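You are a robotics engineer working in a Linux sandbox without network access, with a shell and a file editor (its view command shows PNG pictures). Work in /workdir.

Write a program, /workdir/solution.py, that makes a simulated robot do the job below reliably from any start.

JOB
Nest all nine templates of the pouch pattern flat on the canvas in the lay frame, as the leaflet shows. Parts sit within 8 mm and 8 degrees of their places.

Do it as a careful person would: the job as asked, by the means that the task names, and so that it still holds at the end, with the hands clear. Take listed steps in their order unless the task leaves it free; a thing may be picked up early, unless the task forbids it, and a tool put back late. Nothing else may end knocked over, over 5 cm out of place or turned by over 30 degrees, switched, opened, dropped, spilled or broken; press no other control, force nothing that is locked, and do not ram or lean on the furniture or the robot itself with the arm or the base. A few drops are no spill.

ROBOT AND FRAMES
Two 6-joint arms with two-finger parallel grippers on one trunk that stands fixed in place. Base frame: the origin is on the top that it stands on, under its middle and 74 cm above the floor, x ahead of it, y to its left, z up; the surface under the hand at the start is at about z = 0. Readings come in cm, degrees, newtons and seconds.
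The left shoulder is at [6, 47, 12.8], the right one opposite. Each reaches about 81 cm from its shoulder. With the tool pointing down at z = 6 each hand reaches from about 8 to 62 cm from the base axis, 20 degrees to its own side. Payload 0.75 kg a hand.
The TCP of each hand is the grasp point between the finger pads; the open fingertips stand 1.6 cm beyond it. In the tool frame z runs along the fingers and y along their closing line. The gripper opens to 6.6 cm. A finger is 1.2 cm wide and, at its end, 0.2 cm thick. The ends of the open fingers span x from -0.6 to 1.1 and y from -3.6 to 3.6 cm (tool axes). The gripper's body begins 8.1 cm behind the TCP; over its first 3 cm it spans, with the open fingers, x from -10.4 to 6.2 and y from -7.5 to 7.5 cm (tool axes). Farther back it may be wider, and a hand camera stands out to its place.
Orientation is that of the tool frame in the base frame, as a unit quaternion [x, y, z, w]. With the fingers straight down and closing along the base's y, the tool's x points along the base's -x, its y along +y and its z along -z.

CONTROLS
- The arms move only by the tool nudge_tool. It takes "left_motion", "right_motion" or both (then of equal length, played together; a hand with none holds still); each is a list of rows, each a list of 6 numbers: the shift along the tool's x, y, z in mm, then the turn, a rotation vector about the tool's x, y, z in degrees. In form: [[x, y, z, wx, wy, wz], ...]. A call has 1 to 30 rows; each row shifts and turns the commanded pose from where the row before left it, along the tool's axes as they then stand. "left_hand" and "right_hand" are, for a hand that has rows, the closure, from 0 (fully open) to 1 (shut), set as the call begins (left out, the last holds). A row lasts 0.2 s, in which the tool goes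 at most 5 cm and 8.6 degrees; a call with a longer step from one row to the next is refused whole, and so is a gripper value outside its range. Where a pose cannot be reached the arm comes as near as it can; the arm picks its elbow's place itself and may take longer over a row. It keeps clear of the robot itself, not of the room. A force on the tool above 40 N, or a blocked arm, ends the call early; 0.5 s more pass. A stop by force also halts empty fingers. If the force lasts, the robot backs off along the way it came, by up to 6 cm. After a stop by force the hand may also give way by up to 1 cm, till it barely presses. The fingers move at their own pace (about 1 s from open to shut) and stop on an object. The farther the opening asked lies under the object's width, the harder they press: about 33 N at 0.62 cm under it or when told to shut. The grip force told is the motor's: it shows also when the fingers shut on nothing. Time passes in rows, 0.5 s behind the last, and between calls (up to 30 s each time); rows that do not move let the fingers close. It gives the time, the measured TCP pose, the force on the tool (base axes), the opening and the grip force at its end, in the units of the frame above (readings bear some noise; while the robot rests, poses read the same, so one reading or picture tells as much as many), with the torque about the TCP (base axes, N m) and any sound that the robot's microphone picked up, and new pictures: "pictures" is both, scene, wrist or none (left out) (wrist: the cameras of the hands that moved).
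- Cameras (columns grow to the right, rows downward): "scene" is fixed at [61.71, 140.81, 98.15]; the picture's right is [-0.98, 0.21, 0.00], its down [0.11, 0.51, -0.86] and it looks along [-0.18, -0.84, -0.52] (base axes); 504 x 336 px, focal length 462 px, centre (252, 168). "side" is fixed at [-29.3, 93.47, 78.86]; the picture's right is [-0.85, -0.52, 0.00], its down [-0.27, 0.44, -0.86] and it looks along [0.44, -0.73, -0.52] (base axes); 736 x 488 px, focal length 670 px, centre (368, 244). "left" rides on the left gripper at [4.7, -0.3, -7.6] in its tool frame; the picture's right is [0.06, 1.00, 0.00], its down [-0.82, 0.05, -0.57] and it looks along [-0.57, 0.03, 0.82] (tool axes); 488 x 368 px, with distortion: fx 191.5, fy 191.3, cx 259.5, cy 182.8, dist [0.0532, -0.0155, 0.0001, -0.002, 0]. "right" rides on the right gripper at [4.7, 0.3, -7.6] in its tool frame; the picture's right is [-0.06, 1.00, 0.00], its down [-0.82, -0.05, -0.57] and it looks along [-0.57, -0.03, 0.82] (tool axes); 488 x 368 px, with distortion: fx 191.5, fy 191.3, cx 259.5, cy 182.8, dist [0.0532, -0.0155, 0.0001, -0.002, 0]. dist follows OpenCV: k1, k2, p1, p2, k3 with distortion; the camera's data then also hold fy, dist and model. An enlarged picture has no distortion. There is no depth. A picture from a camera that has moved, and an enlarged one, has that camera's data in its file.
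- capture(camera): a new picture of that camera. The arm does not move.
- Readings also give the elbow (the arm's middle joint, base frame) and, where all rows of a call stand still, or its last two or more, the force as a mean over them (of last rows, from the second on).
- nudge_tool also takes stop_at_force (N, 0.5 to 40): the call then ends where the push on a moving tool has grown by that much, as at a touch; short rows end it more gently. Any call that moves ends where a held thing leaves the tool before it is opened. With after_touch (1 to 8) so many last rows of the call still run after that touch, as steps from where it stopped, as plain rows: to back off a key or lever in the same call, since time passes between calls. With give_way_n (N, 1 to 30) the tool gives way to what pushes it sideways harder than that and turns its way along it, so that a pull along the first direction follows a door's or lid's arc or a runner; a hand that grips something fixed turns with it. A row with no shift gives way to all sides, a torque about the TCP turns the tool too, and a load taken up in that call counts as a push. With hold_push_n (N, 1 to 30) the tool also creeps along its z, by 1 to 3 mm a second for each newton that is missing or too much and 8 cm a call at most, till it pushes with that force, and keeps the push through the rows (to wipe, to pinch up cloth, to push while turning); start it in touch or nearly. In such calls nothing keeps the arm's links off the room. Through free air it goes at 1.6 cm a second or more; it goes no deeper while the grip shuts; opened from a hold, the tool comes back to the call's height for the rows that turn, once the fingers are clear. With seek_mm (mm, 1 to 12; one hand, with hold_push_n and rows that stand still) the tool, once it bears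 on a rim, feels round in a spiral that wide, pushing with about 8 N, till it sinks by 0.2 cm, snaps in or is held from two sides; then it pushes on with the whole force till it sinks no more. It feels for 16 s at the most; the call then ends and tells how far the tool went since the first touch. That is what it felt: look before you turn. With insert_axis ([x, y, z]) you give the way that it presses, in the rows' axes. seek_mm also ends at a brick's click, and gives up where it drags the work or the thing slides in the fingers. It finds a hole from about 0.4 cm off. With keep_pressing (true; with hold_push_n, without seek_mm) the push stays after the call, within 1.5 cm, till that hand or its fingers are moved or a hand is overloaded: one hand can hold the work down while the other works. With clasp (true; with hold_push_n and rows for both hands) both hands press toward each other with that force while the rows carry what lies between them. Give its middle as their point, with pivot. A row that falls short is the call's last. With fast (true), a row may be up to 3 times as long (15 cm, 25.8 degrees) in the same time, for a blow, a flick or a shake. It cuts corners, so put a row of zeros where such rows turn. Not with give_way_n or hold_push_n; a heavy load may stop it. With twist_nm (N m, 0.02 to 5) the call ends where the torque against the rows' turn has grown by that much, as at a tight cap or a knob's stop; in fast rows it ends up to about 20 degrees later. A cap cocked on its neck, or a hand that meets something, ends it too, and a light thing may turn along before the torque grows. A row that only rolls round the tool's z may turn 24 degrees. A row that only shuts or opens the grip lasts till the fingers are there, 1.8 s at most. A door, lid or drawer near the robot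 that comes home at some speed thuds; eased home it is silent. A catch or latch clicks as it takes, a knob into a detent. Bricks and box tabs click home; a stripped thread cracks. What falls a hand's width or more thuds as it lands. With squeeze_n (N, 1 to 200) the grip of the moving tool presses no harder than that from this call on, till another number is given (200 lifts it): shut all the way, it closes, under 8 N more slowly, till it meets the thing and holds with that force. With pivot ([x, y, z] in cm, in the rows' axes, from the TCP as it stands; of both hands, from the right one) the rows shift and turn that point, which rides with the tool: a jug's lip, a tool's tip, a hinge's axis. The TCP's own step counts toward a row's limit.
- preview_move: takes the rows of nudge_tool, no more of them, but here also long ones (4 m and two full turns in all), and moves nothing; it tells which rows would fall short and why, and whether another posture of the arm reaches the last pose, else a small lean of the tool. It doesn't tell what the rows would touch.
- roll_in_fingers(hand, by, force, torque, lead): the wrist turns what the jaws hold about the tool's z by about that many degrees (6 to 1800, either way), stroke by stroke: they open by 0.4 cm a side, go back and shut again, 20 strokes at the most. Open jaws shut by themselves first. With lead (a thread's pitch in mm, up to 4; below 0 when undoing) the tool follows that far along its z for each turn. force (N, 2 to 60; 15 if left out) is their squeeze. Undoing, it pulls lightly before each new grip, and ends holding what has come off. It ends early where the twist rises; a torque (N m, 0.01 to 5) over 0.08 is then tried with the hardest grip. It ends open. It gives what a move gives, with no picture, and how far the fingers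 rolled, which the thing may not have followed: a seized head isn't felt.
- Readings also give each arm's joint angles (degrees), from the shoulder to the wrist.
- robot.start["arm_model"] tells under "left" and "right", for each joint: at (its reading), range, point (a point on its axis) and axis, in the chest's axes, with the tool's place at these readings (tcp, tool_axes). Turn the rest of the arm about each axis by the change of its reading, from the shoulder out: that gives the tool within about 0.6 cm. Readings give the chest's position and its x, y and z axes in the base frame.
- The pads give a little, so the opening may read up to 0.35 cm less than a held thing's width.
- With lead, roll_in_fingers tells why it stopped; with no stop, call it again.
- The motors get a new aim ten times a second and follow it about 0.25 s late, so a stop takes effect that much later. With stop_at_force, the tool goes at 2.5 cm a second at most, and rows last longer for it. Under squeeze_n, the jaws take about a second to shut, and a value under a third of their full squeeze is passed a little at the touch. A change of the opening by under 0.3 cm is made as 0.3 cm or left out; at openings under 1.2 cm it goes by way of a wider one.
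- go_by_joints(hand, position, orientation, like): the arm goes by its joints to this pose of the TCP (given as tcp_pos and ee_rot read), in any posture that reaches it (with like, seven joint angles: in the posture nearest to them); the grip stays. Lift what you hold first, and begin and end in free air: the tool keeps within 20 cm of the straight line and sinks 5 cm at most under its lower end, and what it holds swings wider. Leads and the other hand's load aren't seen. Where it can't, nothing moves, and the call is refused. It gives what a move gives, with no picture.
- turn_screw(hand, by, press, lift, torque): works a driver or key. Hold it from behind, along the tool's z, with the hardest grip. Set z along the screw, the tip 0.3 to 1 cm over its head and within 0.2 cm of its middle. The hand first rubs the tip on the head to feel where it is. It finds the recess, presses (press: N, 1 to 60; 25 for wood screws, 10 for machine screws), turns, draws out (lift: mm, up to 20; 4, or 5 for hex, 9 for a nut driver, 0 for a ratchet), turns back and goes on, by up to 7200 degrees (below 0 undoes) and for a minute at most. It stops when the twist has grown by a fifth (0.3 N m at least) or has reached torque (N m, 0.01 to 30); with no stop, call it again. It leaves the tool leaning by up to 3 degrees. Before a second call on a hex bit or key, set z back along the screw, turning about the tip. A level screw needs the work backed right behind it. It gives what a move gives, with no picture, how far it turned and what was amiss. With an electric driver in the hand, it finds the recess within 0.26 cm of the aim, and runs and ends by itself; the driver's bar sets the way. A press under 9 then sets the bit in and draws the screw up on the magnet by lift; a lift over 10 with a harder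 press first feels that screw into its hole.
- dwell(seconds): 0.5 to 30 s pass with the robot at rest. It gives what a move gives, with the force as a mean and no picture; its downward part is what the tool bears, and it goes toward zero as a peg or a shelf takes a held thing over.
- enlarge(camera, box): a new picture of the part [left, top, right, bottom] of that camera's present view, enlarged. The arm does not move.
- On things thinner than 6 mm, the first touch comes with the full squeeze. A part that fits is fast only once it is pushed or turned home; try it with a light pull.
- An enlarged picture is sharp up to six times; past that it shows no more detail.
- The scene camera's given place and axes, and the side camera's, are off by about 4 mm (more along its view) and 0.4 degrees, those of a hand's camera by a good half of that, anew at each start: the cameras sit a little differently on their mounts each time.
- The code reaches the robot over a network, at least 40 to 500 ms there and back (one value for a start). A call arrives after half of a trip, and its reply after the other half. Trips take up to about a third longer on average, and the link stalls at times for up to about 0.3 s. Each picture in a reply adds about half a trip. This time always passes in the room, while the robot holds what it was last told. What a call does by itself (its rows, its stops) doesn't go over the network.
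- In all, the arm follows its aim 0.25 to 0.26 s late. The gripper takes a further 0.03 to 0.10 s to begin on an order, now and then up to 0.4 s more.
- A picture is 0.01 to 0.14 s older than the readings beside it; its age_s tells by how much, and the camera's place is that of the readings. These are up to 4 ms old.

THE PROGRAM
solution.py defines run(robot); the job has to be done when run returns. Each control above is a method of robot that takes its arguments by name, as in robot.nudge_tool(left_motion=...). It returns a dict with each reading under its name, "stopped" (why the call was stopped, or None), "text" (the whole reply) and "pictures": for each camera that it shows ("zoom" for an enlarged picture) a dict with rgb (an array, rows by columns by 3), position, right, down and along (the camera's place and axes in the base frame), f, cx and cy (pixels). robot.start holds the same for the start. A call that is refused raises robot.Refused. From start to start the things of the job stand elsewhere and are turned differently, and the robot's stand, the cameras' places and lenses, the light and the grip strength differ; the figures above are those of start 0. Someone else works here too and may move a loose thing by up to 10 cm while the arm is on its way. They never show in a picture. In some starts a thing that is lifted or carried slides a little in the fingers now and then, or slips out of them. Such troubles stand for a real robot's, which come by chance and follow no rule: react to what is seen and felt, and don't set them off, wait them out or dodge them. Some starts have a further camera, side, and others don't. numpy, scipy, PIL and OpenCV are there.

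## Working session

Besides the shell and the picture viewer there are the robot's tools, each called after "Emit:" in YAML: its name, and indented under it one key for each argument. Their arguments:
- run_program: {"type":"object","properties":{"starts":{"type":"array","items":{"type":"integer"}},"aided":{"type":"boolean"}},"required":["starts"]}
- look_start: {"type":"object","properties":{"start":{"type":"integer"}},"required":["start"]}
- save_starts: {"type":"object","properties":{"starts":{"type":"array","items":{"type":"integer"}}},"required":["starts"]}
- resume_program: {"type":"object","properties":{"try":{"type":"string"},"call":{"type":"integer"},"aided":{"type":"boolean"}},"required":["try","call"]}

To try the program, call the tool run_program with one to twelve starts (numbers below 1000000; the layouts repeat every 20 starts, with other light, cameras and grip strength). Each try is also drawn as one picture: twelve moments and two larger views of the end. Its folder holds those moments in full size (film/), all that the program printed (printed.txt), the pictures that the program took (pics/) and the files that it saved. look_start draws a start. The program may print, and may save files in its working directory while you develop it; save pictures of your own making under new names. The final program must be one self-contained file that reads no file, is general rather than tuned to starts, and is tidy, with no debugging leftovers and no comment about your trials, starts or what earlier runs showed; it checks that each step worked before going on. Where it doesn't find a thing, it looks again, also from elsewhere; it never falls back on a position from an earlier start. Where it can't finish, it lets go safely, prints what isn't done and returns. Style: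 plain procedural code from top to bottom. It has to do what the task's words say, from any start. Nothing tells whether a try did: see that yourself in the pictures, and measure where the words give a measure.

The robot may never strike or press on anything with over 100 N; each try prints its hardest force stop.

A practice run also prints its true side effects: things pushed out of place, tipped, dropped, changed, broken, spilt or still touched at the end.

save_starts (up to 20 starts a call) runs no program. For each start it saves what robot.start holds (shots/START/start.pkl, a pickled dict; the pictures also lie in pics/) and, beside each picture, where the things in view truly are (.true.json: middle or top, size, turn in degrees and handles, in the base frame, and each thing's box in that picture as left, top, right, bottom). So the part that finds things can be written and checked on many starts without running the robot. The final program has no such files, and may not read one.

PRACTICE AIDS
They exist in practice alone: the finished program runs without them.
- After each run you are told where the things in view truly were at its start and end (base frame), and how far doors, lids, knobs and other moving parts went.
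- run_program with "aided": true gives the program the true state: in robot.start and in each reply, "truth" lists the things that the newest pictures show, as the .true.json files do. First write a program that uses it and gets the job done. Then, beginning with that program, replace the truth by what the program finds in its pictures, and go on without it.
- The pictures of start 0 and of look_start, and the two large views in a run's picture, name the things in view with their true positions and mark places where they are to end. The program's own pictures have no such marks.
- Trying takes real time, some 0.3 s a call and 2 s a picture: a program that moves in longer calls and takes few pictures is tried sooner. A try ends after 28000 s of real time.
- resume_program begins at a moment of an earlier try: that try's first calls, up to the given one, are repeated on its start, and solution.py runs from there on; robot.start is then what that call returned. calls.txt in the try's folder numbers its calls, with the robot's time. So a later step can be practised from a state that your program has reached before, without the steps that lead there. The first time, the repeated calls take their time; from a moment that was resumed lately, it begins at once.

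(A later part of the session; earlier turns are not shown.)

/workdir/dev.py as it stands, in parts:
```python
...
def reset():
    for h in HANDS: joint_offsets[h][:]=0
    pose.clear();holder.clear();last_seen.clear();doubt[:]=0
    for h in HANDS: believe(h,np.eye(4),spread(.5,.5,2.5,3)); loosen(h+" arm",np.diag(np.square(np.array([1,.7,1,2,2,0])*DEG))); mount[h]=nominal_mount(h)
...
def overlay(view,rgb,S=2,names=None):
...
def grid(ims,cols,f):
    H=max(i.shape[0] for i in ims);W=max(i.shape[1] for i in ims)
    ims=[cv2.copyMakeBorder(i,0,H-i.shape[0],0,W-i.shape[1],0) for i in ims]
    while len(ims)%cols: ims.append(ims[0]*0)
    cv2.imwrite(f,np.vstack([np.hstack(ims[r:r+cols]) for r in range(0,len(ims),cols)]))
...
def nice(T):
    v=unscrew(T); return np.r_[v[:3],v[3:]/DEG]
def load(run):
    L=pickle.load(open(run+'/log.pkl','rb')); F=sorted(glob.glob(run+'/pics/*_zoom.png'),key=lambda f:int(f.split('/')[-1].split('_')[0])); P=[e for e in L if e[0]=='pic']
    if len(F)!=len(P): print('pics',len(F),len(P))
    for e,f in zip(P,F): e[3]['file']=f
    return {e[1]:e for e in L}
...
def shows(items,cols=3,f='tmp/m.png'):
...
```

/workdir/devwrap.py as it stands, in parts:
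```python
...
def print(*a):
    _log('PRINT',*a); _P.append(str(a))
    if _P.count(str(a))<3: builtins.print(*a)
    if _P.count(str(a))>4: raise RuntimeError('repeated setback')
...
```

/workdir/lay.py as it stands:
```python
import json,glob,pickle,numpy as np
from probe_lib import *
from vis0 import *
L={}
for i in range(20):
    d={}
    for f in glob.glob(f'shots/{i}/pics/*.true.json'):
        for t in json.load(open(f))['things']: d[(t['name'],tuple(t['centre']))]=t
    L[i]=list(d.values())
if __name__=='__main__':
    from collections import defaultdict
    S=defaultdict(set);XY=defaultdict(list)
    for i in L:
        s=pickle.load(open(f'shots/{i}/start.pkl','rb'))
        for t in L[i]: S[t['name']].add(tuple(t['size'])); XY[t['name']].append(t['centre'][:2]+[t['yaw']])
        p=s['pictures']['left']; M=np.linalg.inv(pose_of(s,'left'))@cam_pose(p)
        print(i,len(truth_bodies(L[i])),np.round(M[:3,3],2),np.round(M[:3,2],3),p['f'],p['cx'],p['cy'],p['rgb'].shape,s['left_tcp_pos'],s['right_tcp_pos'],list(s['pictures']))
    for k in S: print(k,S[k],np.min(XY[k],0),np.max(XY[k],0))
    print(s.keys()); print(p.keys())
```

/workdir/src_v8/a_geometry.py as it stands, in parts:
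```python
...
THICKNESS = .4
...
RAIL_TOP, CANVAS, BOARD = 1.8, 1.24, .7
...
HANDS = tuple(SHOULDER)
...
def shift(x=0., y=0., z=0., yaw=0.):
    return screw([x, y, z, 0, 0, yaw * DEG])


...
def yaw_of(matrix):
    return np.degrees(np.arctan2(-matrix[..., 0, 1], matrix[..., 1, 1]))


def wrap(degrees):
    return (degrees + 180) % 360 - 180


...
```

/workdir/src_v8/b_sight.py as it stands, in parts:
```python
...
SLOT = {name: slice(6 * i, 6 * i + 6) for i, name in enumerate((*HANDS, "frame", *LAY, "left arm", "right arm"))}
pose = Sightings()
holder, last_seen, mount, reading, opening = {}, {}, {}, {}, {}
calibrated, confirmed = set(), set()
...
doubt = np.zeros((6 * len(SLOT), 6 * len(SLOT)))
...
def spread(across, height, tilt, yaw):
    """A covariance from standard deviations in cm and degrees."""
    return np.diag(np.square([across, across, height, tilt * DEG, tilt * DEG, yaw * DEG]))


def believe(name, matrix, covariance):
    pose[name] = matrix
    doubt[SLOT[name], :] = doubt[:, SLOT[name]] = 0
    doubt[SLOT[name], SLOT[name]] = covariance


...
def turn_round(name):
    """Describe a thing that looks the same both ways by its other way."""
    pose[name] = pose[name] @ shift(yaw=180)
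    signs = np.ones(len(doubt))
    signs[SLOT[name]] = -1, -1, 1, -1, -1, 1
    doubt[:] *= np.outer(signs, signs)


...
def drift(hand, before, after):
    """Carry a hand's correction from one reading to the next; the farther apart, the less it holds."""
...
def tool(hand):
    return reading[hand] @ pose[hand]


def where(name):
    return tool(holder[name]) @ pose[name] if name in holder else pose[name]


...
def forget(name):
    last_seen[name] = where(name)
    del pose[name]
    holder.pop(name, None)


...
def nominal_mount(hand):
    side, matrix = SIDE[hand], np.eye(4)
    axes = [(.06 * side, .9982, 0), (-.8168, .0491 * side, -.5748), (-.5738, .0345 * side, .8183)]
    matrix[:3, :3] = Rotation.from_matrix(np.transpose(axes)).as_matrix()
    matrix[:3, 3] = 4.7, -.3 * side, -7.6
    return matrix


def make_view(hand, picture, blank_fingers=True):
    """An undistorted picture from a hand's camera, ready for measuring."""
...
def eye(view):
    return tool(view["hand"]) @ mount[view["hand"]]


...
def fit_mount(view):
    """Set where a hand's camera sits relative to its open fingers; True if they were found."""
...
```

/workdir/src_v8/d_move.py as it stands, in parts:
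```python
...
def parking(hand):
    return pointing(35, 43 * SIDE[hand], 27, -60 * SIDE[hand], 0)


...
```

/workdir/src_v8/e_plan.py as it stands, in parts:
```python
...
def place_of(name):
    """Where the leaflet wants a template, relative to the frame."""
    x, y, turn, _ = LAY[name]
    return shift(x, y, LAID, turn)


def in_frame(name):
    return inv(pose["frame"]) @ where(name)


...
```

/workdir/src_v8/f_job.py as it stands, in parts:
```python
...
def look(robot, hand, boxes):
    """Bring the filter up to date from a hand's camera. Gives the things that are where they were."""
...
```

```bash
cd /workdir; cat > t60.py <<'E'
import glob,json,numpy as np,cv2,sys
run='runs/021_start3043'
calls=[l.split() for l in open(run+'/calls.txt')]
en=[(int(c[0]),float(c[1])) for c in calls if c[3]=='enlarge']
F=sorted(glob.glob(run+'/pics/*_zoom.png'),key=lambda f:int(f.split('/')[-1].split('_')[0]))
M={n:(t,f) for (n,t),f in zip(en,F)}
def sheet(ns,cols=4,S=.66):
    ims=[]
    for n in ns:
        im=cv2.imread(M[n][1]); im=cv2.resize(im,(int(488*S),int(368*S)),interpolation=cv2.INTER_AREA)
        cv2.putText(im,f'{n} {M[n][0]:.0f}s',(5,20),0,.6,(0,255,255),2); ims.append(im)
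    while len(ims)%cols: ims.append(ims[0]*0)
    cv2.imwrite('tmp/m.png',np.vstack([np.hstack(ims[r:r+cols]) for r in range(0,len(ims),cols)]))
if __name__=='__main__':
    if sys.argv[1]=='l':
        for n,(t,f) in M.items():
            if int(sys.argv[2])<=n<=int(sys.argv[3]):
                j=json.load(open(f[:-3]+'json')); print(n,t,j['position'],j['along'],j['f'])
    else: sheet([int(a) for a in sys.argv[2:]],int(sys.argv[1]),1.95/int(sys.argv[1])*1.4)
E
python3 t60.py l 70 240
```

```text
70 151.3 [10.66, 2.35, 11.25] [0.5099, 0.3034, -0.8049] 370.2
74 160.7 [17.25, -5.25, 22.39] [0.0519, 0.5878, -0.8073] 236.3
77 171.9 [11.66, 14.82, 29.85] [0.1831, -0.5226, -0.8327] 236.3
81 189.6 [26.8, -18.52, 16.58] [0.031, -0.8387, -0.5437] 236.3
84 193.5 [26.82, -18.53, 11.51] [0.0534, -0.8639, -0.5008] 320.0
86 195.8 [26.77, -18.52, 8.49] [0.0502, -0.8627, -0.5032] 320.0
91 211.8 [37.74, -1.16, 15.26] [0.2414, 0.8339, -0.4964] 236.3
93 214.6 [37.59, -1.26, 9.41] [0.2357, 0.836, -0.4954] 371.1
94 214.7 [37.59, -1.25, 9.41] [0.2357, 0.8361, -0.4954] 370.2
99 221.0 [37.56, -1.42, 8.68] [0.2191, 0.8416, -0.4937] 371.1
100 221.2 [37.55, -1.43, 8.68] [0.2186, 0.8413, -0.4944] 370.2
103 224.8 [38.22, -2.64, 8.64] [0.2149, 0.843, -0.4932] 371.1
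104 225.0 [38.21, -2.64, 8.65] [0.2147, 0.843, -0.4933] 370.2
109 231.1 [38.37, -2.72, 8.91] [0.2121, 0.847, -0.4876] 371.1
110 231.3 [38.37, -2.72, 8.91] [0.2121, 0.847, -0.4876] 370.2
114 236.1 [38.35, -2.81, 8.95] [0.2105, 0.8423, -0.4962] 371.1
115 236.2 [38.35, -2.81, 8.96] [0.2105, 0.8423, -0.4961] 370.2
120 242.8 [38.31, -2.64, 9.2] [0.2012, 0.8207, -0.5348] 371.1
121 242.9 [38.31, -2.64, 9.2] [0.2012, 0.8206, -0.5349] 370.2
125 250.5 [34.04, -7.63, 22.45] [0.212, 0.6266, -0.75] 236.3
129 267.8 [41.09, 2.45, 18.84] [-0.0183, 0.445, -0.8953] 236.3
131 271.1 [40.89, 4.16, 13.56] [-0.0653, 0.3544, -0.9328] 320.0
136 277.7 [40.75, 3.48, 11.21] [-0.0514, 0.36, -0.9316] 320.0
141 284.1 [40.73, 3.26, 11.16] [-0.0491, 0.3815, -0.9231] 320.0
146 290.1 [40.76, 3.25, 11.14] [-0.0518, 0.3845, -0.9217] 320.0
151 296.1 [40.75, 3.23, 11.14] [-0.0507, 0.3871, -0.9206] 320.0
158 316.8 [39.91, 20.13, 28.47] [0.0862, -0.6844, -0.724] 236.3
160 320.9 [30.07, 4.94, 18.97] [-0.1089, -0.5333, -0.8389] 236.3
163 325.0 [30.16, 5.13, 14.71] [-0.1038, -0.5423, -0.8338] 320.0
167 330.1 [30.15, 5.24, 11.57] [-0.0983, -0.5434, -0.8337] 320.0
172 347.9 [33.95, 45.27, 16.85] [-0.0006, 0.556, -0.8312] 236.3
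183 373.7 [33.2, 60.48, 29.76] [0.096, -0.5588, -0.8237] 236.3
185 380.8 [38.87, 8.4, 19.1] [0.2684, -0.5343, -0.8016] 236.3
190 387.9 [40.31, 9.0, 14.28] [0.1894, -0.506, -0.8415] 320.0
195 394.0 [40.73, 8.76, 14.11] [0.1801, -0.5046, -0.8444] 320.0
200 400.0 [40.79, 8.68, 14.03] [0.1692, -0.5003, -0.8492] 320.0
205 406.1 [40.94, 8.7, 14.0] [0.1744, -0.505, -0.8453] 320.0
210 413.4 [40.27, 8.73, 11.79] [0.1761, -0.5069, -0.8438] 320.0
215 420.2 [40.12, 8.78, 11.72] [0.1887, -0.5094, -0.8396] 320.0
220 427.1 [40.01, 8.75, 11.69] [0.1945, -0.5092, -0.8383] 320.0
225 433.7 [39.93, 8.75, 11.66] [0.201, -0.5098, -0.8365] 320.0
229 448.1 [46.39, 4.53, 17.65] [-0.5966, -0.0064, -0.8025] 236.3
233 465.2 [33.7, 2.92, 16.78] [0.7549, 0.1798, -0.6308] 236.3
236 476.3 [34.82, 53.92, 18.69] [-0.0445, -0.5433, -0.8383] 236.3
239 480.3 [34.47, 54.07, 14.01] [-0.1112, -0.5581, -0.8223] 320.0
```

```bash
cd /workdir; python3 t60.py 4 81 86 91 93 94 100 104 110 115 121 125 129
```

```text
(no output)
```

View /workdir/tmp/m.png

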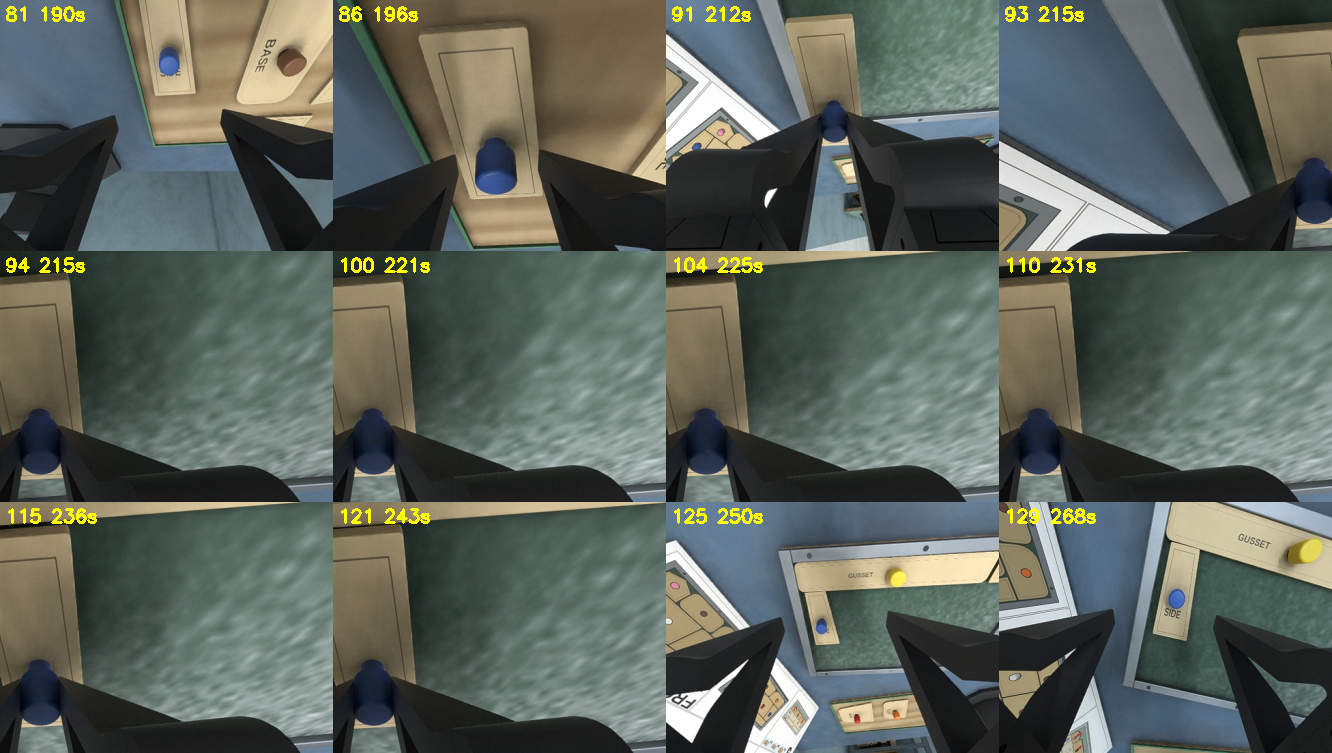

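```bash
cd /workdir; python3 t60.py 3 121 125 129 131 136 151 158 160 167
```

```text
(no output)
```

View /workdir/tmp/m.png

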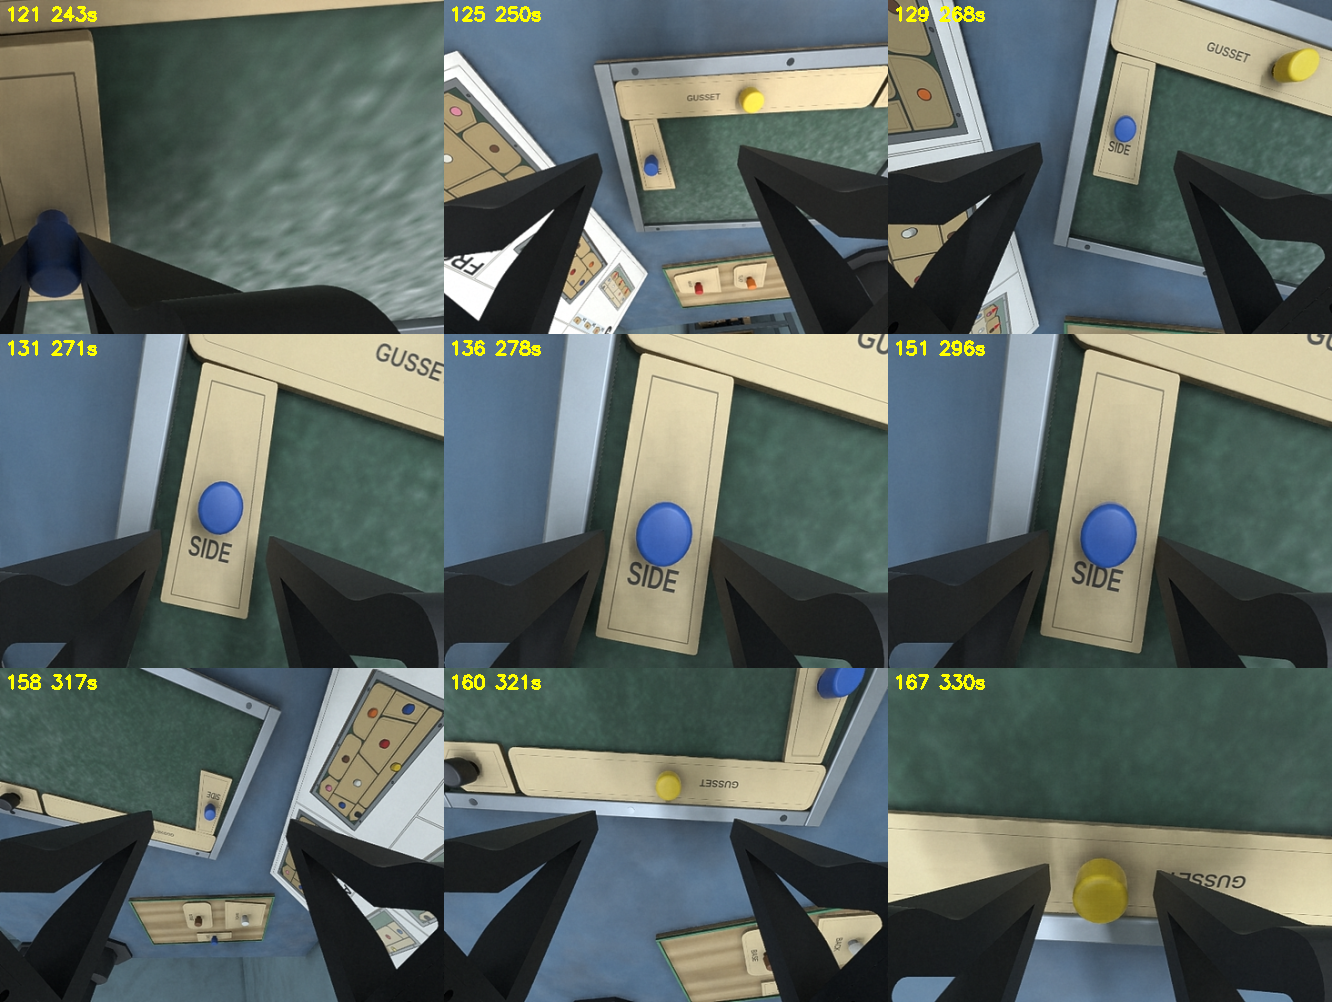

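```bash
cd /workdir; python3 t60.py l 0 70; cat t37.py; cat > t61.py <<'E'
exec(open('dev.py').read())
import json,t60
L=load('runs/022_start3043')
def cam(f):
    j=json.load(open(f[:-3]+'json')); T=np.eye(4); T[:3,:3]=Rotation.from_matrix(np.transpose([j['right'],j['down'],j['along']])).as_matrix(); T[:3,3]=j['position']; return T,j
for n,e in list(L.items())[:60]:
    if e[0]=='pic':
        h=e[2]['camera']; print(n,h,nice(inv(nominal_mount(h))@inv(e[4]['reading'][h])@cam(e[3]['file'])[0]),e[4]['opening'])
E
python3 t61.py
```

```text
4 8.6 [38.54, 47.43, 36.5] [-0.1188, -0.5645, -0.8169] 320.0
5 8.8 [38.54, 47.43, 36.5] [-0.1187, -0.5645, -0.8168] 320.0
7 18.0 [38.44, -41.33, 36.42] [-0.12, 0.5652, -0.8161] 320.0
8 18.2 [38.44, -41.33, 36.42] [-0.12, 0.5653, -0.8161] 320.0
10 27.4 [33.94, 14.58, 30.72] [0.0091, -0.5711, -0.8208] 236.3
12 35.2 [35.77, 40.67, 35.99] [0.0167, -0.6632, -0.7483] 320.0
14 41.7 [34.52, 54.2, 19.26] [-0.1091, -0.5535, -0.8257] 236.3
16 44.4 [34.74, 54.3, 14.06] [-0.1101, -0.5691, -0.8148] 320.0
18 46.7 [34.75, 54.29, 11.04] [-0.1164, -0.5683, -0.8146] 320.0
23 63.3 [27.16, -2.23, 17.55] [0.2086, 0.5407, -0.8149] 236.3
25 66.0 [27.19, -2.13, 12.36] [0.1739, 0.5617, -0.8088] 371.1
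26 66.2 [27.19, -2.13, 12.36] [0.1739, 0.5617, -0.8088] 370.2
28 68.1 [27.31, -2.11, 11.44] [0.1706, 0.5678, -0.8053] 371.1
29 68.2 [27.31, -2.1, 11.44] [0.1705, 0.568, -0.8052] 370.2
34 74.5 [28.06, -3.17, 11.59] [0.1745, 0.5629, -0.8079] 371.1
35 74.6 [28.06, -3.17, 11.6] [0.1745, 0.5629, -0.8079] 370.2
40 91.3 [31.71, 12.57, 22.58] [-0.074, -0.5821, -0.8098] 236.3
45 112.8 [30.76, -33.34, 19.01] [-0.3364, -0.4232, -0.8412] 236.3
47 115.5 [31.04, -33.43, 13.81] [-0.3423, -0.4653, -0.8163] 320.0
50 119.1 [30.85, -33.29, 10.76] [-0.3454, -0.4683, -0.8133] 320.0
55 135.5 [11.44, 3.08, 17.38] [0.4862, 0.3224, -0.8122] 236.3
60 142.8 [11.06, 3.05, 12.26] [0.5082, 0.2825, -0.8136] 371.1
61 142.9 [11.06, 3.05, 12.27] [0.5082, 0.2825, -0.8136] 370.2
64 146.2 [10.95, 3.18, 11.31] [0.5079, 0.3016, -0.8069] 371.1
65 146.4 [10.95, 3.18, 11.31] [0.508, 0.3017, -0.8069] 370.2
69 151.1 [10.66, 2.35, 11.25] [0.5099, 0.3034, -0.8049] 371.1
70 151.3 [10.66, 2.35, 11.25] [0.5099, 0.3034, -0.8049] 370.2
# replay whole runs through the present look(); prints normalised innovations and trouble
exec(open('dev.py').read())
confirmed=globals().get('confirmed',set())
class Rob:
    def __init__(s,run,L): s.run,s.L=run,L
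    def enlarge(s,camera,box): s.n+=1; return {'pictures':{'zoom':picture(s.run,s.L[s.n])}}
def replay(run,upto=9999,verbose=False):
    L=load(run); reset(); reading.clear(); R=Rob(run,L); n=0; out=[]; Z=[]; fits=[]; f0=fit
    def ff(v,nm,*a,**k):
        r=f0(v,nm,*a,**k)
        if r and not a: fits.append(f'{"ALL" if k else nm[:2]}{r[0]*100:.0f}'+'w'*int(r[1]))
        return r
    globals()['fit']=ff; last={}; cal=set()
    while n<min(upto,max(L)):
        n+=1; e=L[n]
        if e[0]=='move':
            for k in list(holder):
                if e[2][holder[k]+'_opening']>2.4 and L.get(n+1,(0,0,{}))[2].get(holder[k]+'_opening',9)>2.4:
                    W=where(k); del holder[k]
                    if 'frame' in pose and k in lodgers(): believe(k,shift(*W[:2,3],CANVAS+THICKNESS,yaw_of(W)),spread(.25,.03,.2,1.5)); confirmed.clear(); last['k']=k
                    else: del pose[k]; last_seen[k]=W
            note(e[2])
            for h in HANDS:
                if 1.35<opening[h]<2 and not held(h):
                    k=min((k for k in LAY if k in pose),key=lambda k:norm(where(k)[:2,3]-tool(h)[:2,3]))
                    believe(k,inv(tool(h))@pose[k],spread(.12,.1,1,1.5)); holder[k]=h
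            continue
        h=e[2]['camera']
        if h not in cal: fit_mount(make_view(h,picture(run,e),False)); cal.add(h); continue
        boxes=HALVES if e[2]['box']==HALVES[0] else [e[2]['box']]; R.n=n-1; n+=len(boxes)-1
        b=pose[h].copy(); before=set(pose); found=look(R,h,boxes)
        lost=before-set(pose)
        d=nice(inv(b)@pose[h]); way=norm(reading[h][:3,3]-last.get(h,0)); last[h]=reading[h][:3,3]; Z.append((way,*d))
        s=f'{n} {h[0]} {d} '+' '.join(fits)+(f' LOST {lost}' if lost else '')
        k=last.pop('k',None)
        if k and k not in confirmed: s+=' UNCONFIRMED '+k; lost=1
        if held(h) and 'frame' in pose and boxes is HALVES: s+=f' h {heights(held(h)).min():.2f} {heights(held(h)).max():.2f}'
        if verbose or lost or abs(d[:3]).max()>.6 or abs(d[3:]).max()>2: out.append(s)
        fits.clear()
    globals()['fit']=f0; Z=np.array(Z)
    return '\n'.join([run]+out+[f'big {np.sqrt((Z[Z[:,0]>12,1:]**2).mean(0))} small {np.sqrt((Z[Z[:,0]<12,1:]**2).mean(0))}',*(str(joint_offsets[h]/DEG) for h in HANDS)])
if __name__=='__main__':
    import multiprocessing as mp
    A=[('runs/'+a.split(':')[0],*map(int,a.split(':')[1:])) for a in sys.argv[1:]]
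    with mp.Pool(2) as p:
        for s in p.starmap(replay,A): print(s)
4 left [ 0.03  0.02 -0.02 -0.05  0.05  0.03] {'left': 6.59, 'right': 6.59}
5 left [ 0.03  0.02 -0.02 -0.05  0.05  0.03] {'left': 6.59, 'right': 6.59}
7 right [ 0.03 -0.02  0.06 -0.03 -0.01 -0.07] {'left': 6.59, 'right': 6.59}
8 right [ 0.03 -0.02  0.06 -0.03 -0.01 -0.07] {'left': 6.59, 'right': 6.59}
10 left [ 0.03  0.02  0.    0.04  0.14 -0.11] {'left': 6.59, 'right': 6.59}
12 left [ 0.03  0.01  0.01 -0.03  0.12 -0.18] {'left': 6.59, 'right': 6.59}
15 right [ 0.   -0.02  0.05 -0.1   0.04 -0.16] {'left': 6.59, 'right': 6.59}
19 left [ 0.   -0.   -0.02 -0.03 -0.01 -0.02] {'left': 6.59, 'right': 6.59}
21 left [-0.02 -0.02 -0.   -0.03 -0.04 -0.2 ] {'left': 3.78, 'right': 6.59}
26 left [ 0.01  0.01 -0.02 -0.04  0.01 -0.04] {'left': 3.78, 'right': 6.59}
30 left [-0.03 -0.    0.02  0.01 -0.01 -0.11] {'left': 1.64, 'right': 6.59}
32 left [-0.02 -0.01  0.01 -0.06  0.19 -0.05] {'left': 1.64, 'right': 6.59}
33 left [-0.02 -0.01  0.01 -0.06  0.19 -0.05] {'left': 1.64, 'right': 6.59}
36 left [-0.01 -0.03 -0.02 -0.1  -0.03 -0.04] {'left': 1.64, 'right': 6.59}
37 left [-0.01 -0.03 -0.02 -0.1  -0.03 -0.04] {'left': 1.64, 'right': 6.59}
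39 left [-0.04 -0.01 -0.02  0.01 -0.04 -0.07] {'left': 1.64, 'right': 6.59}
40 left [-0.04 -0.01 -0.02  0.02 -0.05 -0.08] {'left': 1.64, 'right': 6.59}
45 left [ 0.03 -0.03  0.    0.05  0.05 -0.04] {'left': 6.55, 'right': 6.59}
49 right [-0.04  0.02  0.07  0.02  0.09 -0.13] {'left': 6.55, 'right': 6.59}
51 right [-0.06 -0.01  0.06 -0.02  0.06 -0.11] {'left': 6.55, 'right': 3.78}
54 right [-0.03  0.01  0.06  0.04  0.1  -0.05] {'left': 6.55, 'right': 3.78}
59 right [ 0.04 -0.05  0.02 -0.01  0.05 -0.08] {'left': 6.55, 'right': 1.64}
```

```bash
cd /workdir; cat > t62.py <<'E'
exec(open('dev.py').read())
import json,t60
def cam(n):
    f=t60.M[n][1]; j=json.load(open(f[:-3]+'json')); T=np.eye(4); T[:3,:3]=Rotation.from_matrix(np.transpose([j['right'],j['down'],j['along']])).as_matrix(); T[:3,3]=j['position']
    return T,dict(j,rgb=cv2.imread(f)[:,:,::-1])
class Rob:
    def enlarge(s,camera,box): return {'pictures':{'zoom':cam(s.q.pop(0))[1]}}
R=Rob(); reset(); fits=[]; f0=fit
def fit(v,nm,*a,**k):
    r=f0(v,nm,*a,**k)
    if r and not a: fits.append(f'{"ALL" if k else nm[:2]}{r[0]*100:.0f}'+'w'*int(r[1]))
    return r
for h in HANDS: reading[h]=parking(h); opening[h]=6.59
O,N,G=6.57,3.78,1.64
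seq=[('l',O,4,'m'),('l',O,5),('r',O,7,'m'),('r',O,8),('l',O,10),('l',O,12),'end',('l',O,14),('l',N,16),('l',N,18),'gusset',('l',G,23),('l',G,25,26),('l',G,28,29),('l',G,34,35),'rel',('l',O,40),
('r',O,45),('r',N,47),('r',N,50),'tab',('r',G,55),('r',G,60,61),('r',G,64,65),('r',G,69,70),'rel',('r',O,74),'chk',('l',O,77),('r',O,81),('r',N,84),('r',N,86),'side 1',('r',G,91),('r',G,93,94),('r',G,99,100),('r',G,103,104),('r',G,109,110),('r',G,114,115),('r',G,120,121),'rel',('r',O,125),'chk',('r',O,129),('r',N,131),('r',N,136),('r',N,141),('r',N,146),('r',N,151)]
ims=[]; want=[int(a) for a in sys.argv[1:]]
TRUE=shift(28.2,9.5,RAIL_TOP,165)
for s in seq:
    if s=='end':
        if abs(wrap(yaw_of(pose['frame'])-165))>90: turn_round('frame')
    elif s=='rel':
        k=list(holder)[0]; W=where(k); del holder[k]; believe(k,shift(*W[:2,3],CANVAS+THICKNESS,yaw_of(W)),spread(.25,.03,.2,1.5)); confirmed.clear()
    elif s=='chk':
        print('confirmed',confirmed)
        if k in pose and k not in confirmed: forget(k)
    elif isinstance(s,str):
        k=s
        if k=='side 1' and norm(pose[k][:2,3]-tool(h)[:2,3])>3: a,b=SLOT['side 1'],SLOT['side 2']; pose['side 1'],pose['side 2']=pose['side 2'],pose['side 1']; p=np.arange(len(doubt)); p[a],p[b]=p[b].copy(),p[a].copy(); doubt[:]=doubt[p][:,p]
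        believe(k,inv(tool(h))@pose[k],spread(.12,.1,1,1.5)); holder[k]=h
    else:
        h={'l':'left','r':'right'}[s[0]]; opening[h]=s[1]; T=cam(s[2])[0]@inv(nominal_mount(h)); drift(h,reading[h],T); reading[h]=T
        if s[-1]=='m': fit_mount(make_view(h,cam(s[2])[1],False)); continue
        R.q=list(s[2:]); b=pose[h].copy(); found=look(R,h,[0]*len(R.q))
        print(s[2],h[0],nice(inv(b)@pose[h]),'H',nice(pose[h]),*fits); fits.clear()
        if 'frame' in pose and s[2]>20 and k in pose: print('      ',k,nice(inv(place_of(k))@in_frame(k)),'frame',nice(inv(TRUE)@pose['frame']),'tcp z',round(tool(h)[2,3],2),round(reading[h][2,3],2))
        for n in s[2:]:
            if n in want: p=cam(n)[1]; im=overlay(make_view(h,p),p['rgb'],1); cv2.putText(im,str(n),(5,20),0,.7,(0,255,255),2); ims.append(im)
if ims: grid(ims,3,'tmp/m.png')
E
python3 t62.py 91 93 99 103 109 114 120 125 129
```

```text
5 l [-0.    0.03  0.09 -1.61 -0.12  0.06] H [-0.    0.03  0.09 -1.61 -0.12  0.06]
8 r [-0.02  0.02 -0.21  0.31 -1.91 -0.57] H [-0.02  0.02 -0.21  0.31 -1.91 -0.57]
10 l [-0.11 -0.01 -0.06 -0.01 -1.57  0.15] H [-0.09 -0.04  0.01 -1.22 -1.64  0.23]
12 l [ 0.04 -0.03 -0.03 -0.08  0.34  2.12] H [ 0.07 -0.02  0.03 -1.72 -0.62  2.38] ALL100w fr100w fa100w fl100
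14 l [-0.14 -0.15  0.04 -0.02  0.09  0.13] H [ 0.15 -0.18  0.11 -1.59  0.42  2.59] ALL99w gu100w fr99 fl100 fa100 po100
16 l [ 0.   -0.02 -0.05 -0.11 -0.04 -0.1 ] H [ 0.15 -0.21  0.04 -1.7   0.39  2.53] gu100 fl100
18 l [ 0.03  0.    0.03 -0.05 -0.    0.01] H [ 0.17 -0.21  0.06 -1.75  0.37  2.56] gu100 fl100
23 l [ 0.39  0.23 -0.05  0.5   0.16  0.16] H [ 0.56 -0.4  -0.    1.33  0.88  2.82] gu96 ALL100w fr100w gu96
       gusset [  0.47  -0.42   6.05   4.35  -1.61 179.62] frame [-0.5  -0.09  0.   -0.    0.    0.13] tcp z 9.99 9.98
25 l [-0.01  0.    0.04  0.09 -0.14 -0.1 ] H [ 0.54 -0.39  0.04  1.43  0.73  2.73] gu100 gu100 ALL96w ALL89w gu100 gu100 fr96w fr88 fr88
       gusset [  0.98  -0.67   0.87   0.49  -0.18 179.96] frame [-0.52 -0.09  0.   -0.    0.    0.16] tcp z 4.78 4.84
28 l [-0.01 -0.01 -0.01 -0.04 -0.04  0.02] H [ 0.53 -0.4   0.03  1.39  0.68  2.76] gu100 gu100 ALL95 ALL100 gu100 gu100 fr95 fr100
       gusset [   0.92   -0.78   -0.01    0.01   -0.51 -179.96] frame [-0.52 -0.09  0.   -0.    0.    0.16] tcp z 3.9 3.95
34 l [-0.01  0.01 -0.03 -0.18  0.   -0.05] H [ 0.53 -0.4  -0.01  1.21  0.68  2.7 ] gu97 gu100 ALL88 ALL100 gu100 gu99 fr88 fr100 fr88
       gusset [  -0.13    0.09    0.17   -0.37   -0.26 -179.98] frame [-0.51 -0.09  0.   -0.    0.    0.13] tcp z 4.07 4.08
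40 l [-0.1   0.1  -0.01  0.07 -0.1   0.26] H [-0.22  0.22  0.02 -1.31 -1.45  2.92] ALL99w fr100 gu100w
       gusset [ -0.2    0.05  -0.    -0.01   0.01 179.99] frame [-0.45 -0.09  0.   -0.    0.    0.03] tcp z 15.03 15.05
45 r [ 0.25 -0.05 -0.05  0.38  2.38  0.64] H [ 0.22 -0.11 -0.22  1.17  0.46  0.2 ] ta100w si100 si100
       gusset [ -0.2    0.05  -0.    -0.01   0.01 179.99] frame [-0.45 -0.09  0.   -0.    0.    0.03] tcp z 11.45 11.22
47 r [-0.    0.01  0.07 -0.04  0.14 -0.09] H [ 0.19 -0.07 -0.15  1.07  0.51  0.3 ] ta100 si100
       gusset [ -0.2    0.05  -0.    -0.01   0.01 179.99] frame [-0.45 -0.09  0.   -0.    0.    0.03] tcp z 6.37 6.23
50 r [ 0.01  0.01  0.03 -0.06 -0.05  0.02] H [ 0.19 -0.03 -0.11  0.93  0.4   0.45] ta97 si100
       gusset [ -0.2    0.05  -0.    -0.01   0.01 179.99] frame [-0.45 -0.09  0.   -0.    0.    0.03] tcp z 3.31 3.2
55 r [-0.06 -0.12 -0.03 -0.48 -0.21  0.37] H [-0.11 -0.1  -0.15 -1.35  0.25  0.13] ta91 ALL100w fr99w ta91 gu100 ta91
       tab [-0.18 -0.95  6.14 -1.61 -1.8   0.05] frame [-0.47 -0.1   0.    0.    0.    0.06] tcp z 9.98 9.83
60 r [-0.01  0.02 -0.    0.    0.24 -0.01] H [-0.11 -0.08 -0.13 -1.33  0.54  0.24] ta86 ta97 ta95 ta97 ALL84w ALL98w fr98w fr86 ta97 ta82 fr86 ta82
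       tab [-0.17 -0.44  1.04  1.15  0.3  -0.33] frame [-0.47 -0.1   0.    0.    0.01  0.07] tcp z 4.83 4.7
64 r [0.01 0.02 0.   0.04 0.25 0.05] H [-0.12 -0.07 -0.13 -1.27  0.77  0.34] ta100 ta100 ALL80 ALL100 fr81 fr100 ta100 ta100 fr85
       tab [ 0.03 -0.76  0.13  0.29  0.    0.03] frame [-0.46 -0.1   0.    0.    0.01  0.07] tcp z 3.94 3.8
69 r [-0.02 -0.    0.    0.11  0.06  0.02] H [-0.13 -0.06 -0.12 -1.14  0.83  0.4 ] ta100 ta100 ALL92 ALL96 fr96 fr92 ta100 ta100 fr92
       tab [0.06 0.08 0.08 0.36 0.15 0.1 ] frame [-0.45 -0.09  0.    0.    0.01  0.02] tcp z 3.89 3.76
74 r [ 0.1  -0.09  0.03  0.36 -0.78  0.04] H [ 0.08 -0.2  -0.09 -0.91 -1.32  0.24] ALL100w fr100 gu100
       tab [ 0.04  0.08  0.   -0.   -0.01  0.13] frame [-0.44 -0.08  0.    0.    0.01  0.  ] tcp z 14.97 14.88
confirmed {'gusset'}
77 l [-0.03 -0.1  -0.04  0.19 -0.24  0.07] H [-0.26 -0.22  0.04  0.18 -2.24  3.01] ALL100w fr100w gu100
       tab [-0.    0.19 -0.38 -1.88  0.31  1.01] frame [-0.45 -0.09  0.    0.    0.01 -0.04] tcp z 22.09 22.13
81 r [ 0.12 -0.07 -0.11 -0.41  0.35  0.  ] H [ 0.33 -0.17 -0.06  1.21  0.97  0.31] si100w so100 bo100
       tab [-0.    0.19 -0.38 -1.89  0.31  1.01] frame [-0.45 -0.09  0.    0.    0.01 -0.05] tcp z 11.22 11.29
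84 r [ 0.03 -0.02  0.04 -0.12 -0.09  0.06] H [ 0.34 -0.2   0.    1.17  0.8   0.53] si100 so100
       tab [-0.    0.19 -0.38 -1.89  0.31  1.01] frame [-0.44 -0.09  0.    0.    0.01 -0.06] tcp z 6.44 6.59
86 r [-0.01  0.02  0.03  0.07 -0.04 -0.06] H [ 0.33 -0.17  0.03  1.23  0.71  0.6 ] si100 so100
       tab [-0.    0.19 -0.38 -1.89  0.31  1.01] frame [-0.45 -0.09  0.    0.    0.01 -0.06] tcp z 3.39 3.55
91 r [-0.07  0.   -0.02 -0.1  -0.06  0.06] H [-0.06 -0.37 -0.21 -0.73 -1.39  0.75] si97 ALL100w fr100w si97
       side 1 [ 0.65 -1.03  6.88 -0.38 -0.46 -0.31] frame [-0.42 -0.07  0.    0.    0.01 -0.11] tcp z 10.59 10.38
93 r [ 0.02 -0.03  0.05 -0.07 -0.14 -0.03] H [-0.05 -0.46 -0.15 -0.65 -1.52  0.92] si46 si100 si46 si97 ALL100w si46 si100 fr100w si50
       side 1 [ 0.73 -0.95  0.9  -0.14  0.16 -0.78] frame [-0.42 -0.07  0.    0.    0.01 -0.11] tcp z 4.69 4.54
99 r [ 0.01 -0.03  0.03 -0.03 -0.06  0.  ] H [-0.05 -0.49 -0.14 -0.65 -1.62  0.93] si32 si100 si15 si100 ALL100 si32 si100 fr100 si37
       side 1 [ 0.88 -0.87  0.13 -0.34 -0.12 -0.24] frame [-0.42 -0.07  0.    0.    0.01 -0.12] tcp z 3.96 3.83
103 r [-0.01 -0.    0.03  0.01  0.03  0.05] H [-0.06 -0.5  -0.12 -0.59 -1.62  0.99] si37 si100 si26 si100 ALL100w si35 si100 fr100 si34
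       side 1 [-0.01  0.07  0.05 -0.48 -0.15 -0.23] frame [-0.42 -0.07  0.    0.    0.01 -0.12] tcp z 3.9 3.79
109 r [-0.   -0.    0.02 -0.02  0.    0.01] H [-0.07 -0.5  -0.1  -0.6  -1.62  0.99] si32 si97 si33 si100 ALL100 si32 si97 fr100 si38
       side 1 [-0.12  0.02  0.31 -1.01 -0.25 -0.16] frame [-0.42 -0.07  0.    0.    0.01 -0.12] tcp z 4.21 4.11
114 r [-0.   -0.01  0.02 -0.01  0.    0.  ] H [-0.07 -0.5  -0.07 -0.63 -1.62  0.98] si38 si100 si35 si100 ALL100 si37 si100 fr100 si35
       side 1 [-0.12  0.14  0.21 -0.61  0.06 -0.06] frame [-0.41 -0.07  0.    0.    0.01 -0.13] tcp z 4.15 4.07
120 r [-0.   -0.01  0.02 -0.01 -0.    0.01] H [-0.06 -0.48 -0.06 -0.74 -1.63  0.92] si55 si100 si45 si100 ALL94 si51 si100 fr100 si50
       side 1 [ 0.03  0.3   0.05  1.78 -0.23 -0.  ] frame [-0.41 -0.07  0.    0.    0.01 -0.13] tcp z 4.04 3.99
125 r [-0.03  0.05 -0.14  0.38  0.03 -0.03] H [-0.02 -0.2  -0.11 -0.86 -1.49  0.31] ALL95w fr100 gu100 si31 si31 si31w si31w si42w si42w
       side 1 [ 0.23 -1.02 -1.49 -0.77 -0.45  0.81] frame [-0.4  -0.06  0.01  0.01  0.01 -0.16] tcp z 15.53 15.42
confirmed {'gusset', 'side 1'}
129 r [ 0.42  0.25 -0.26  1.64  2.78  3.37] H [ 0.54  0.02 -0.29  1.04  1.    3.05] ALL89w fr97 gu100 si0 si0 si0w si0w si89w si90w
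       side 1 [ 0.49 -0.54 -1.85  4.64  1.26  1.  ] frame [-0.38 -0.05  0.01  0.01  0.01 -0.23] tcp z 10.98 10.62
131 r [-0.14  0.   -0.05  0.12  0.04  0.07] H [ 0.4   0.02 -0.33  1.1   1.02  3.09] ALL93 si89 gu100w fr96 si89
       side 1 [ 0.48 -0.53 -1.66  5.93  1.12  0.94] frame [-0.38 -0.04  0.01  0.02  0.01 -0.25] tcp z 5.46 5.05
136 r [0.09 0.05 0.18 0.08 0.18 0.02] H [ 0.47  0.07 -0.15  1.15  1.21  3.16] ALL85 ALL83w si83 gu100 fr96 si88
       side 1 [ 0.46 -0.51 -1.55  5.45  1.12  0.9 ] frame [-0.37 -0.02  0.01  0.01  0.01 -0.31] tcp z 2.97 2.71
141 r [ 0.03  0.02  0.04 -0.02  0.17  0.04] H [ 0.5   0.09 -0.12  1.14  1.37  3.22] ALL89 si88 gu100 fr91 si88 fr91
       side 1 [ 0.45 -0.52 -1.52  5.4   1.11  0.88] frame [-0.36 -0.    0.01  0.01  0.01 -0.35] tcp z 2.95 2.72
146 r [ 0.01 -0.    0.   -0.02  0.08  0.03] H [ 0.51  0.09 -0.12  1.12  1.45  3.25] ALL90 si87 gu100 fr91 si87 fr91
       side 1 [ 0.44 -0.53 -1.51  5.39  1.06  0.87] frame [-0.36  0.    0.01  0.01  0.01 -0.37] tcp z 2.94 2.71
151 r [ 0.   -0.01 -0.   -0.01  0.07  0.02] H [ 0.51  0.08 -0.12  1.11  1.52  3.27] ALL90 si88 gu100 fr87 si88 fr91
       side 1 [ 0.44 -0.53 -1.5   5.42  1.05  0.86] frame [-0.36  0.01  0.01  0.01  0.01 -0.37] tcp z 2.95 2.72
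```

View /workdir/tmp/m.png

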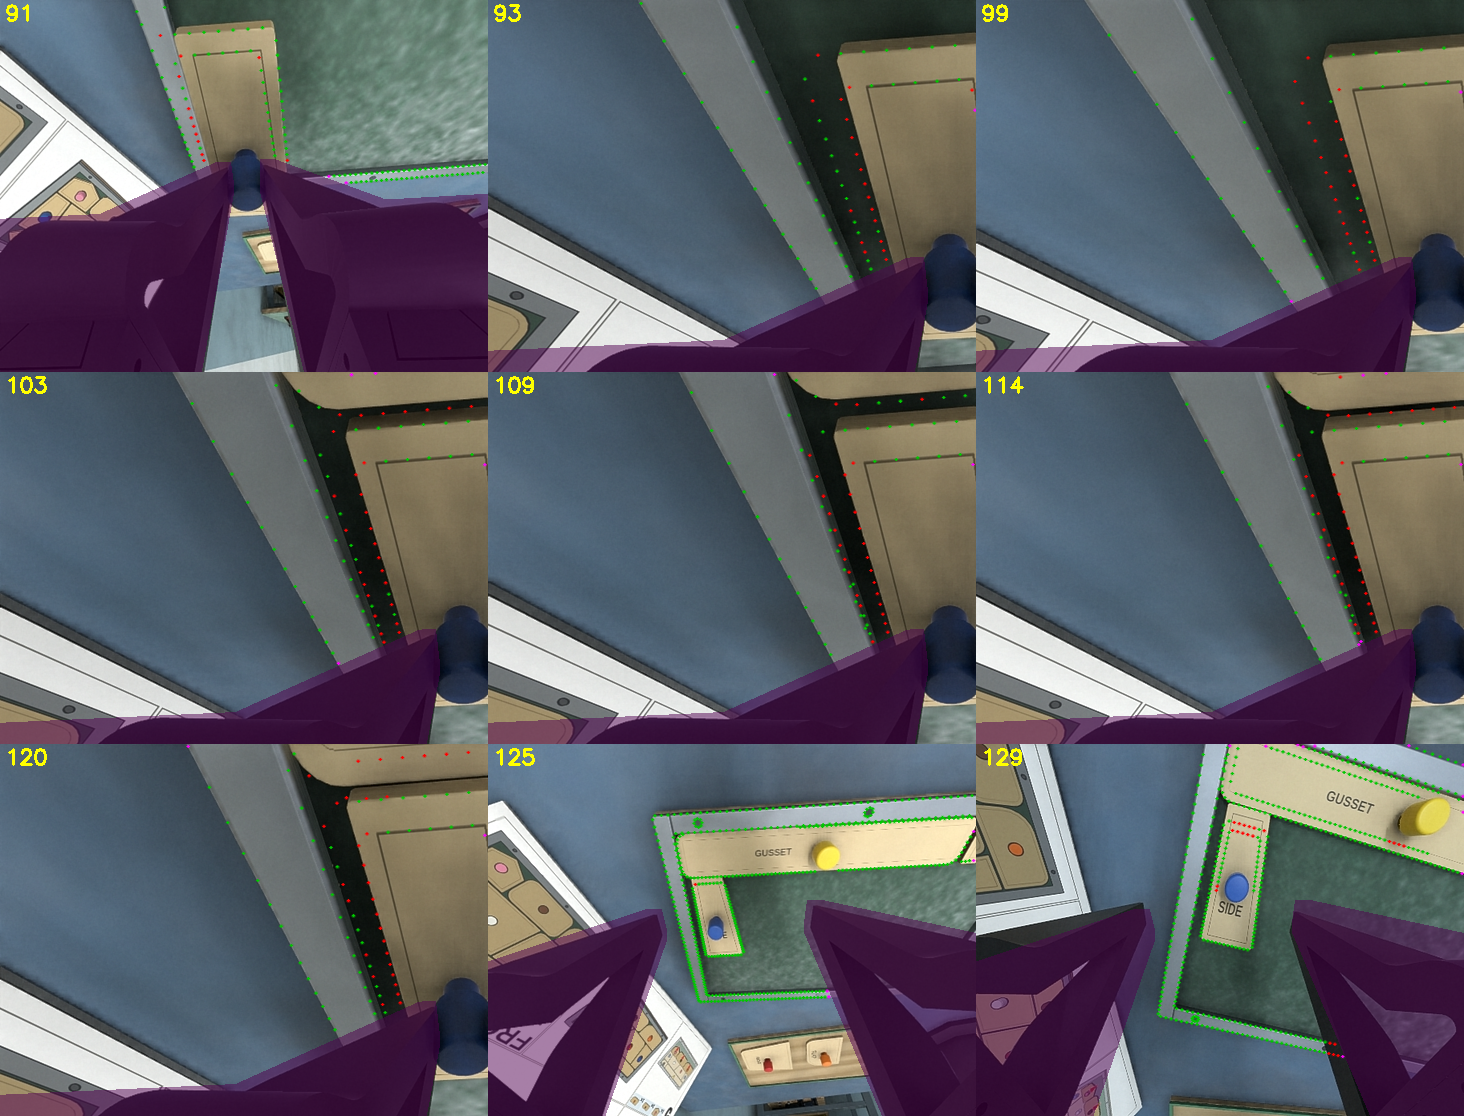

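```bash
cd /workdir; python3 t62.py 81 84 86 91 94 129 >/dev/null; cp tmp/m.png tmp/m1.png; python3 - <<'E'
exec(open('dev.py').read())
shows([('022_start3043',n) for n in (78,80,82,87,91)],3)
a,b=cv2.imread('tmp/m1.png'),cv2.imread('tmp/m.png'); W=min(a.shape[1],b.shape[1])
cv2.imwrite('tmp/m.png',np.vstack([a[:,:W],b[:,:W]]))
E
```

```text
(no output)
```

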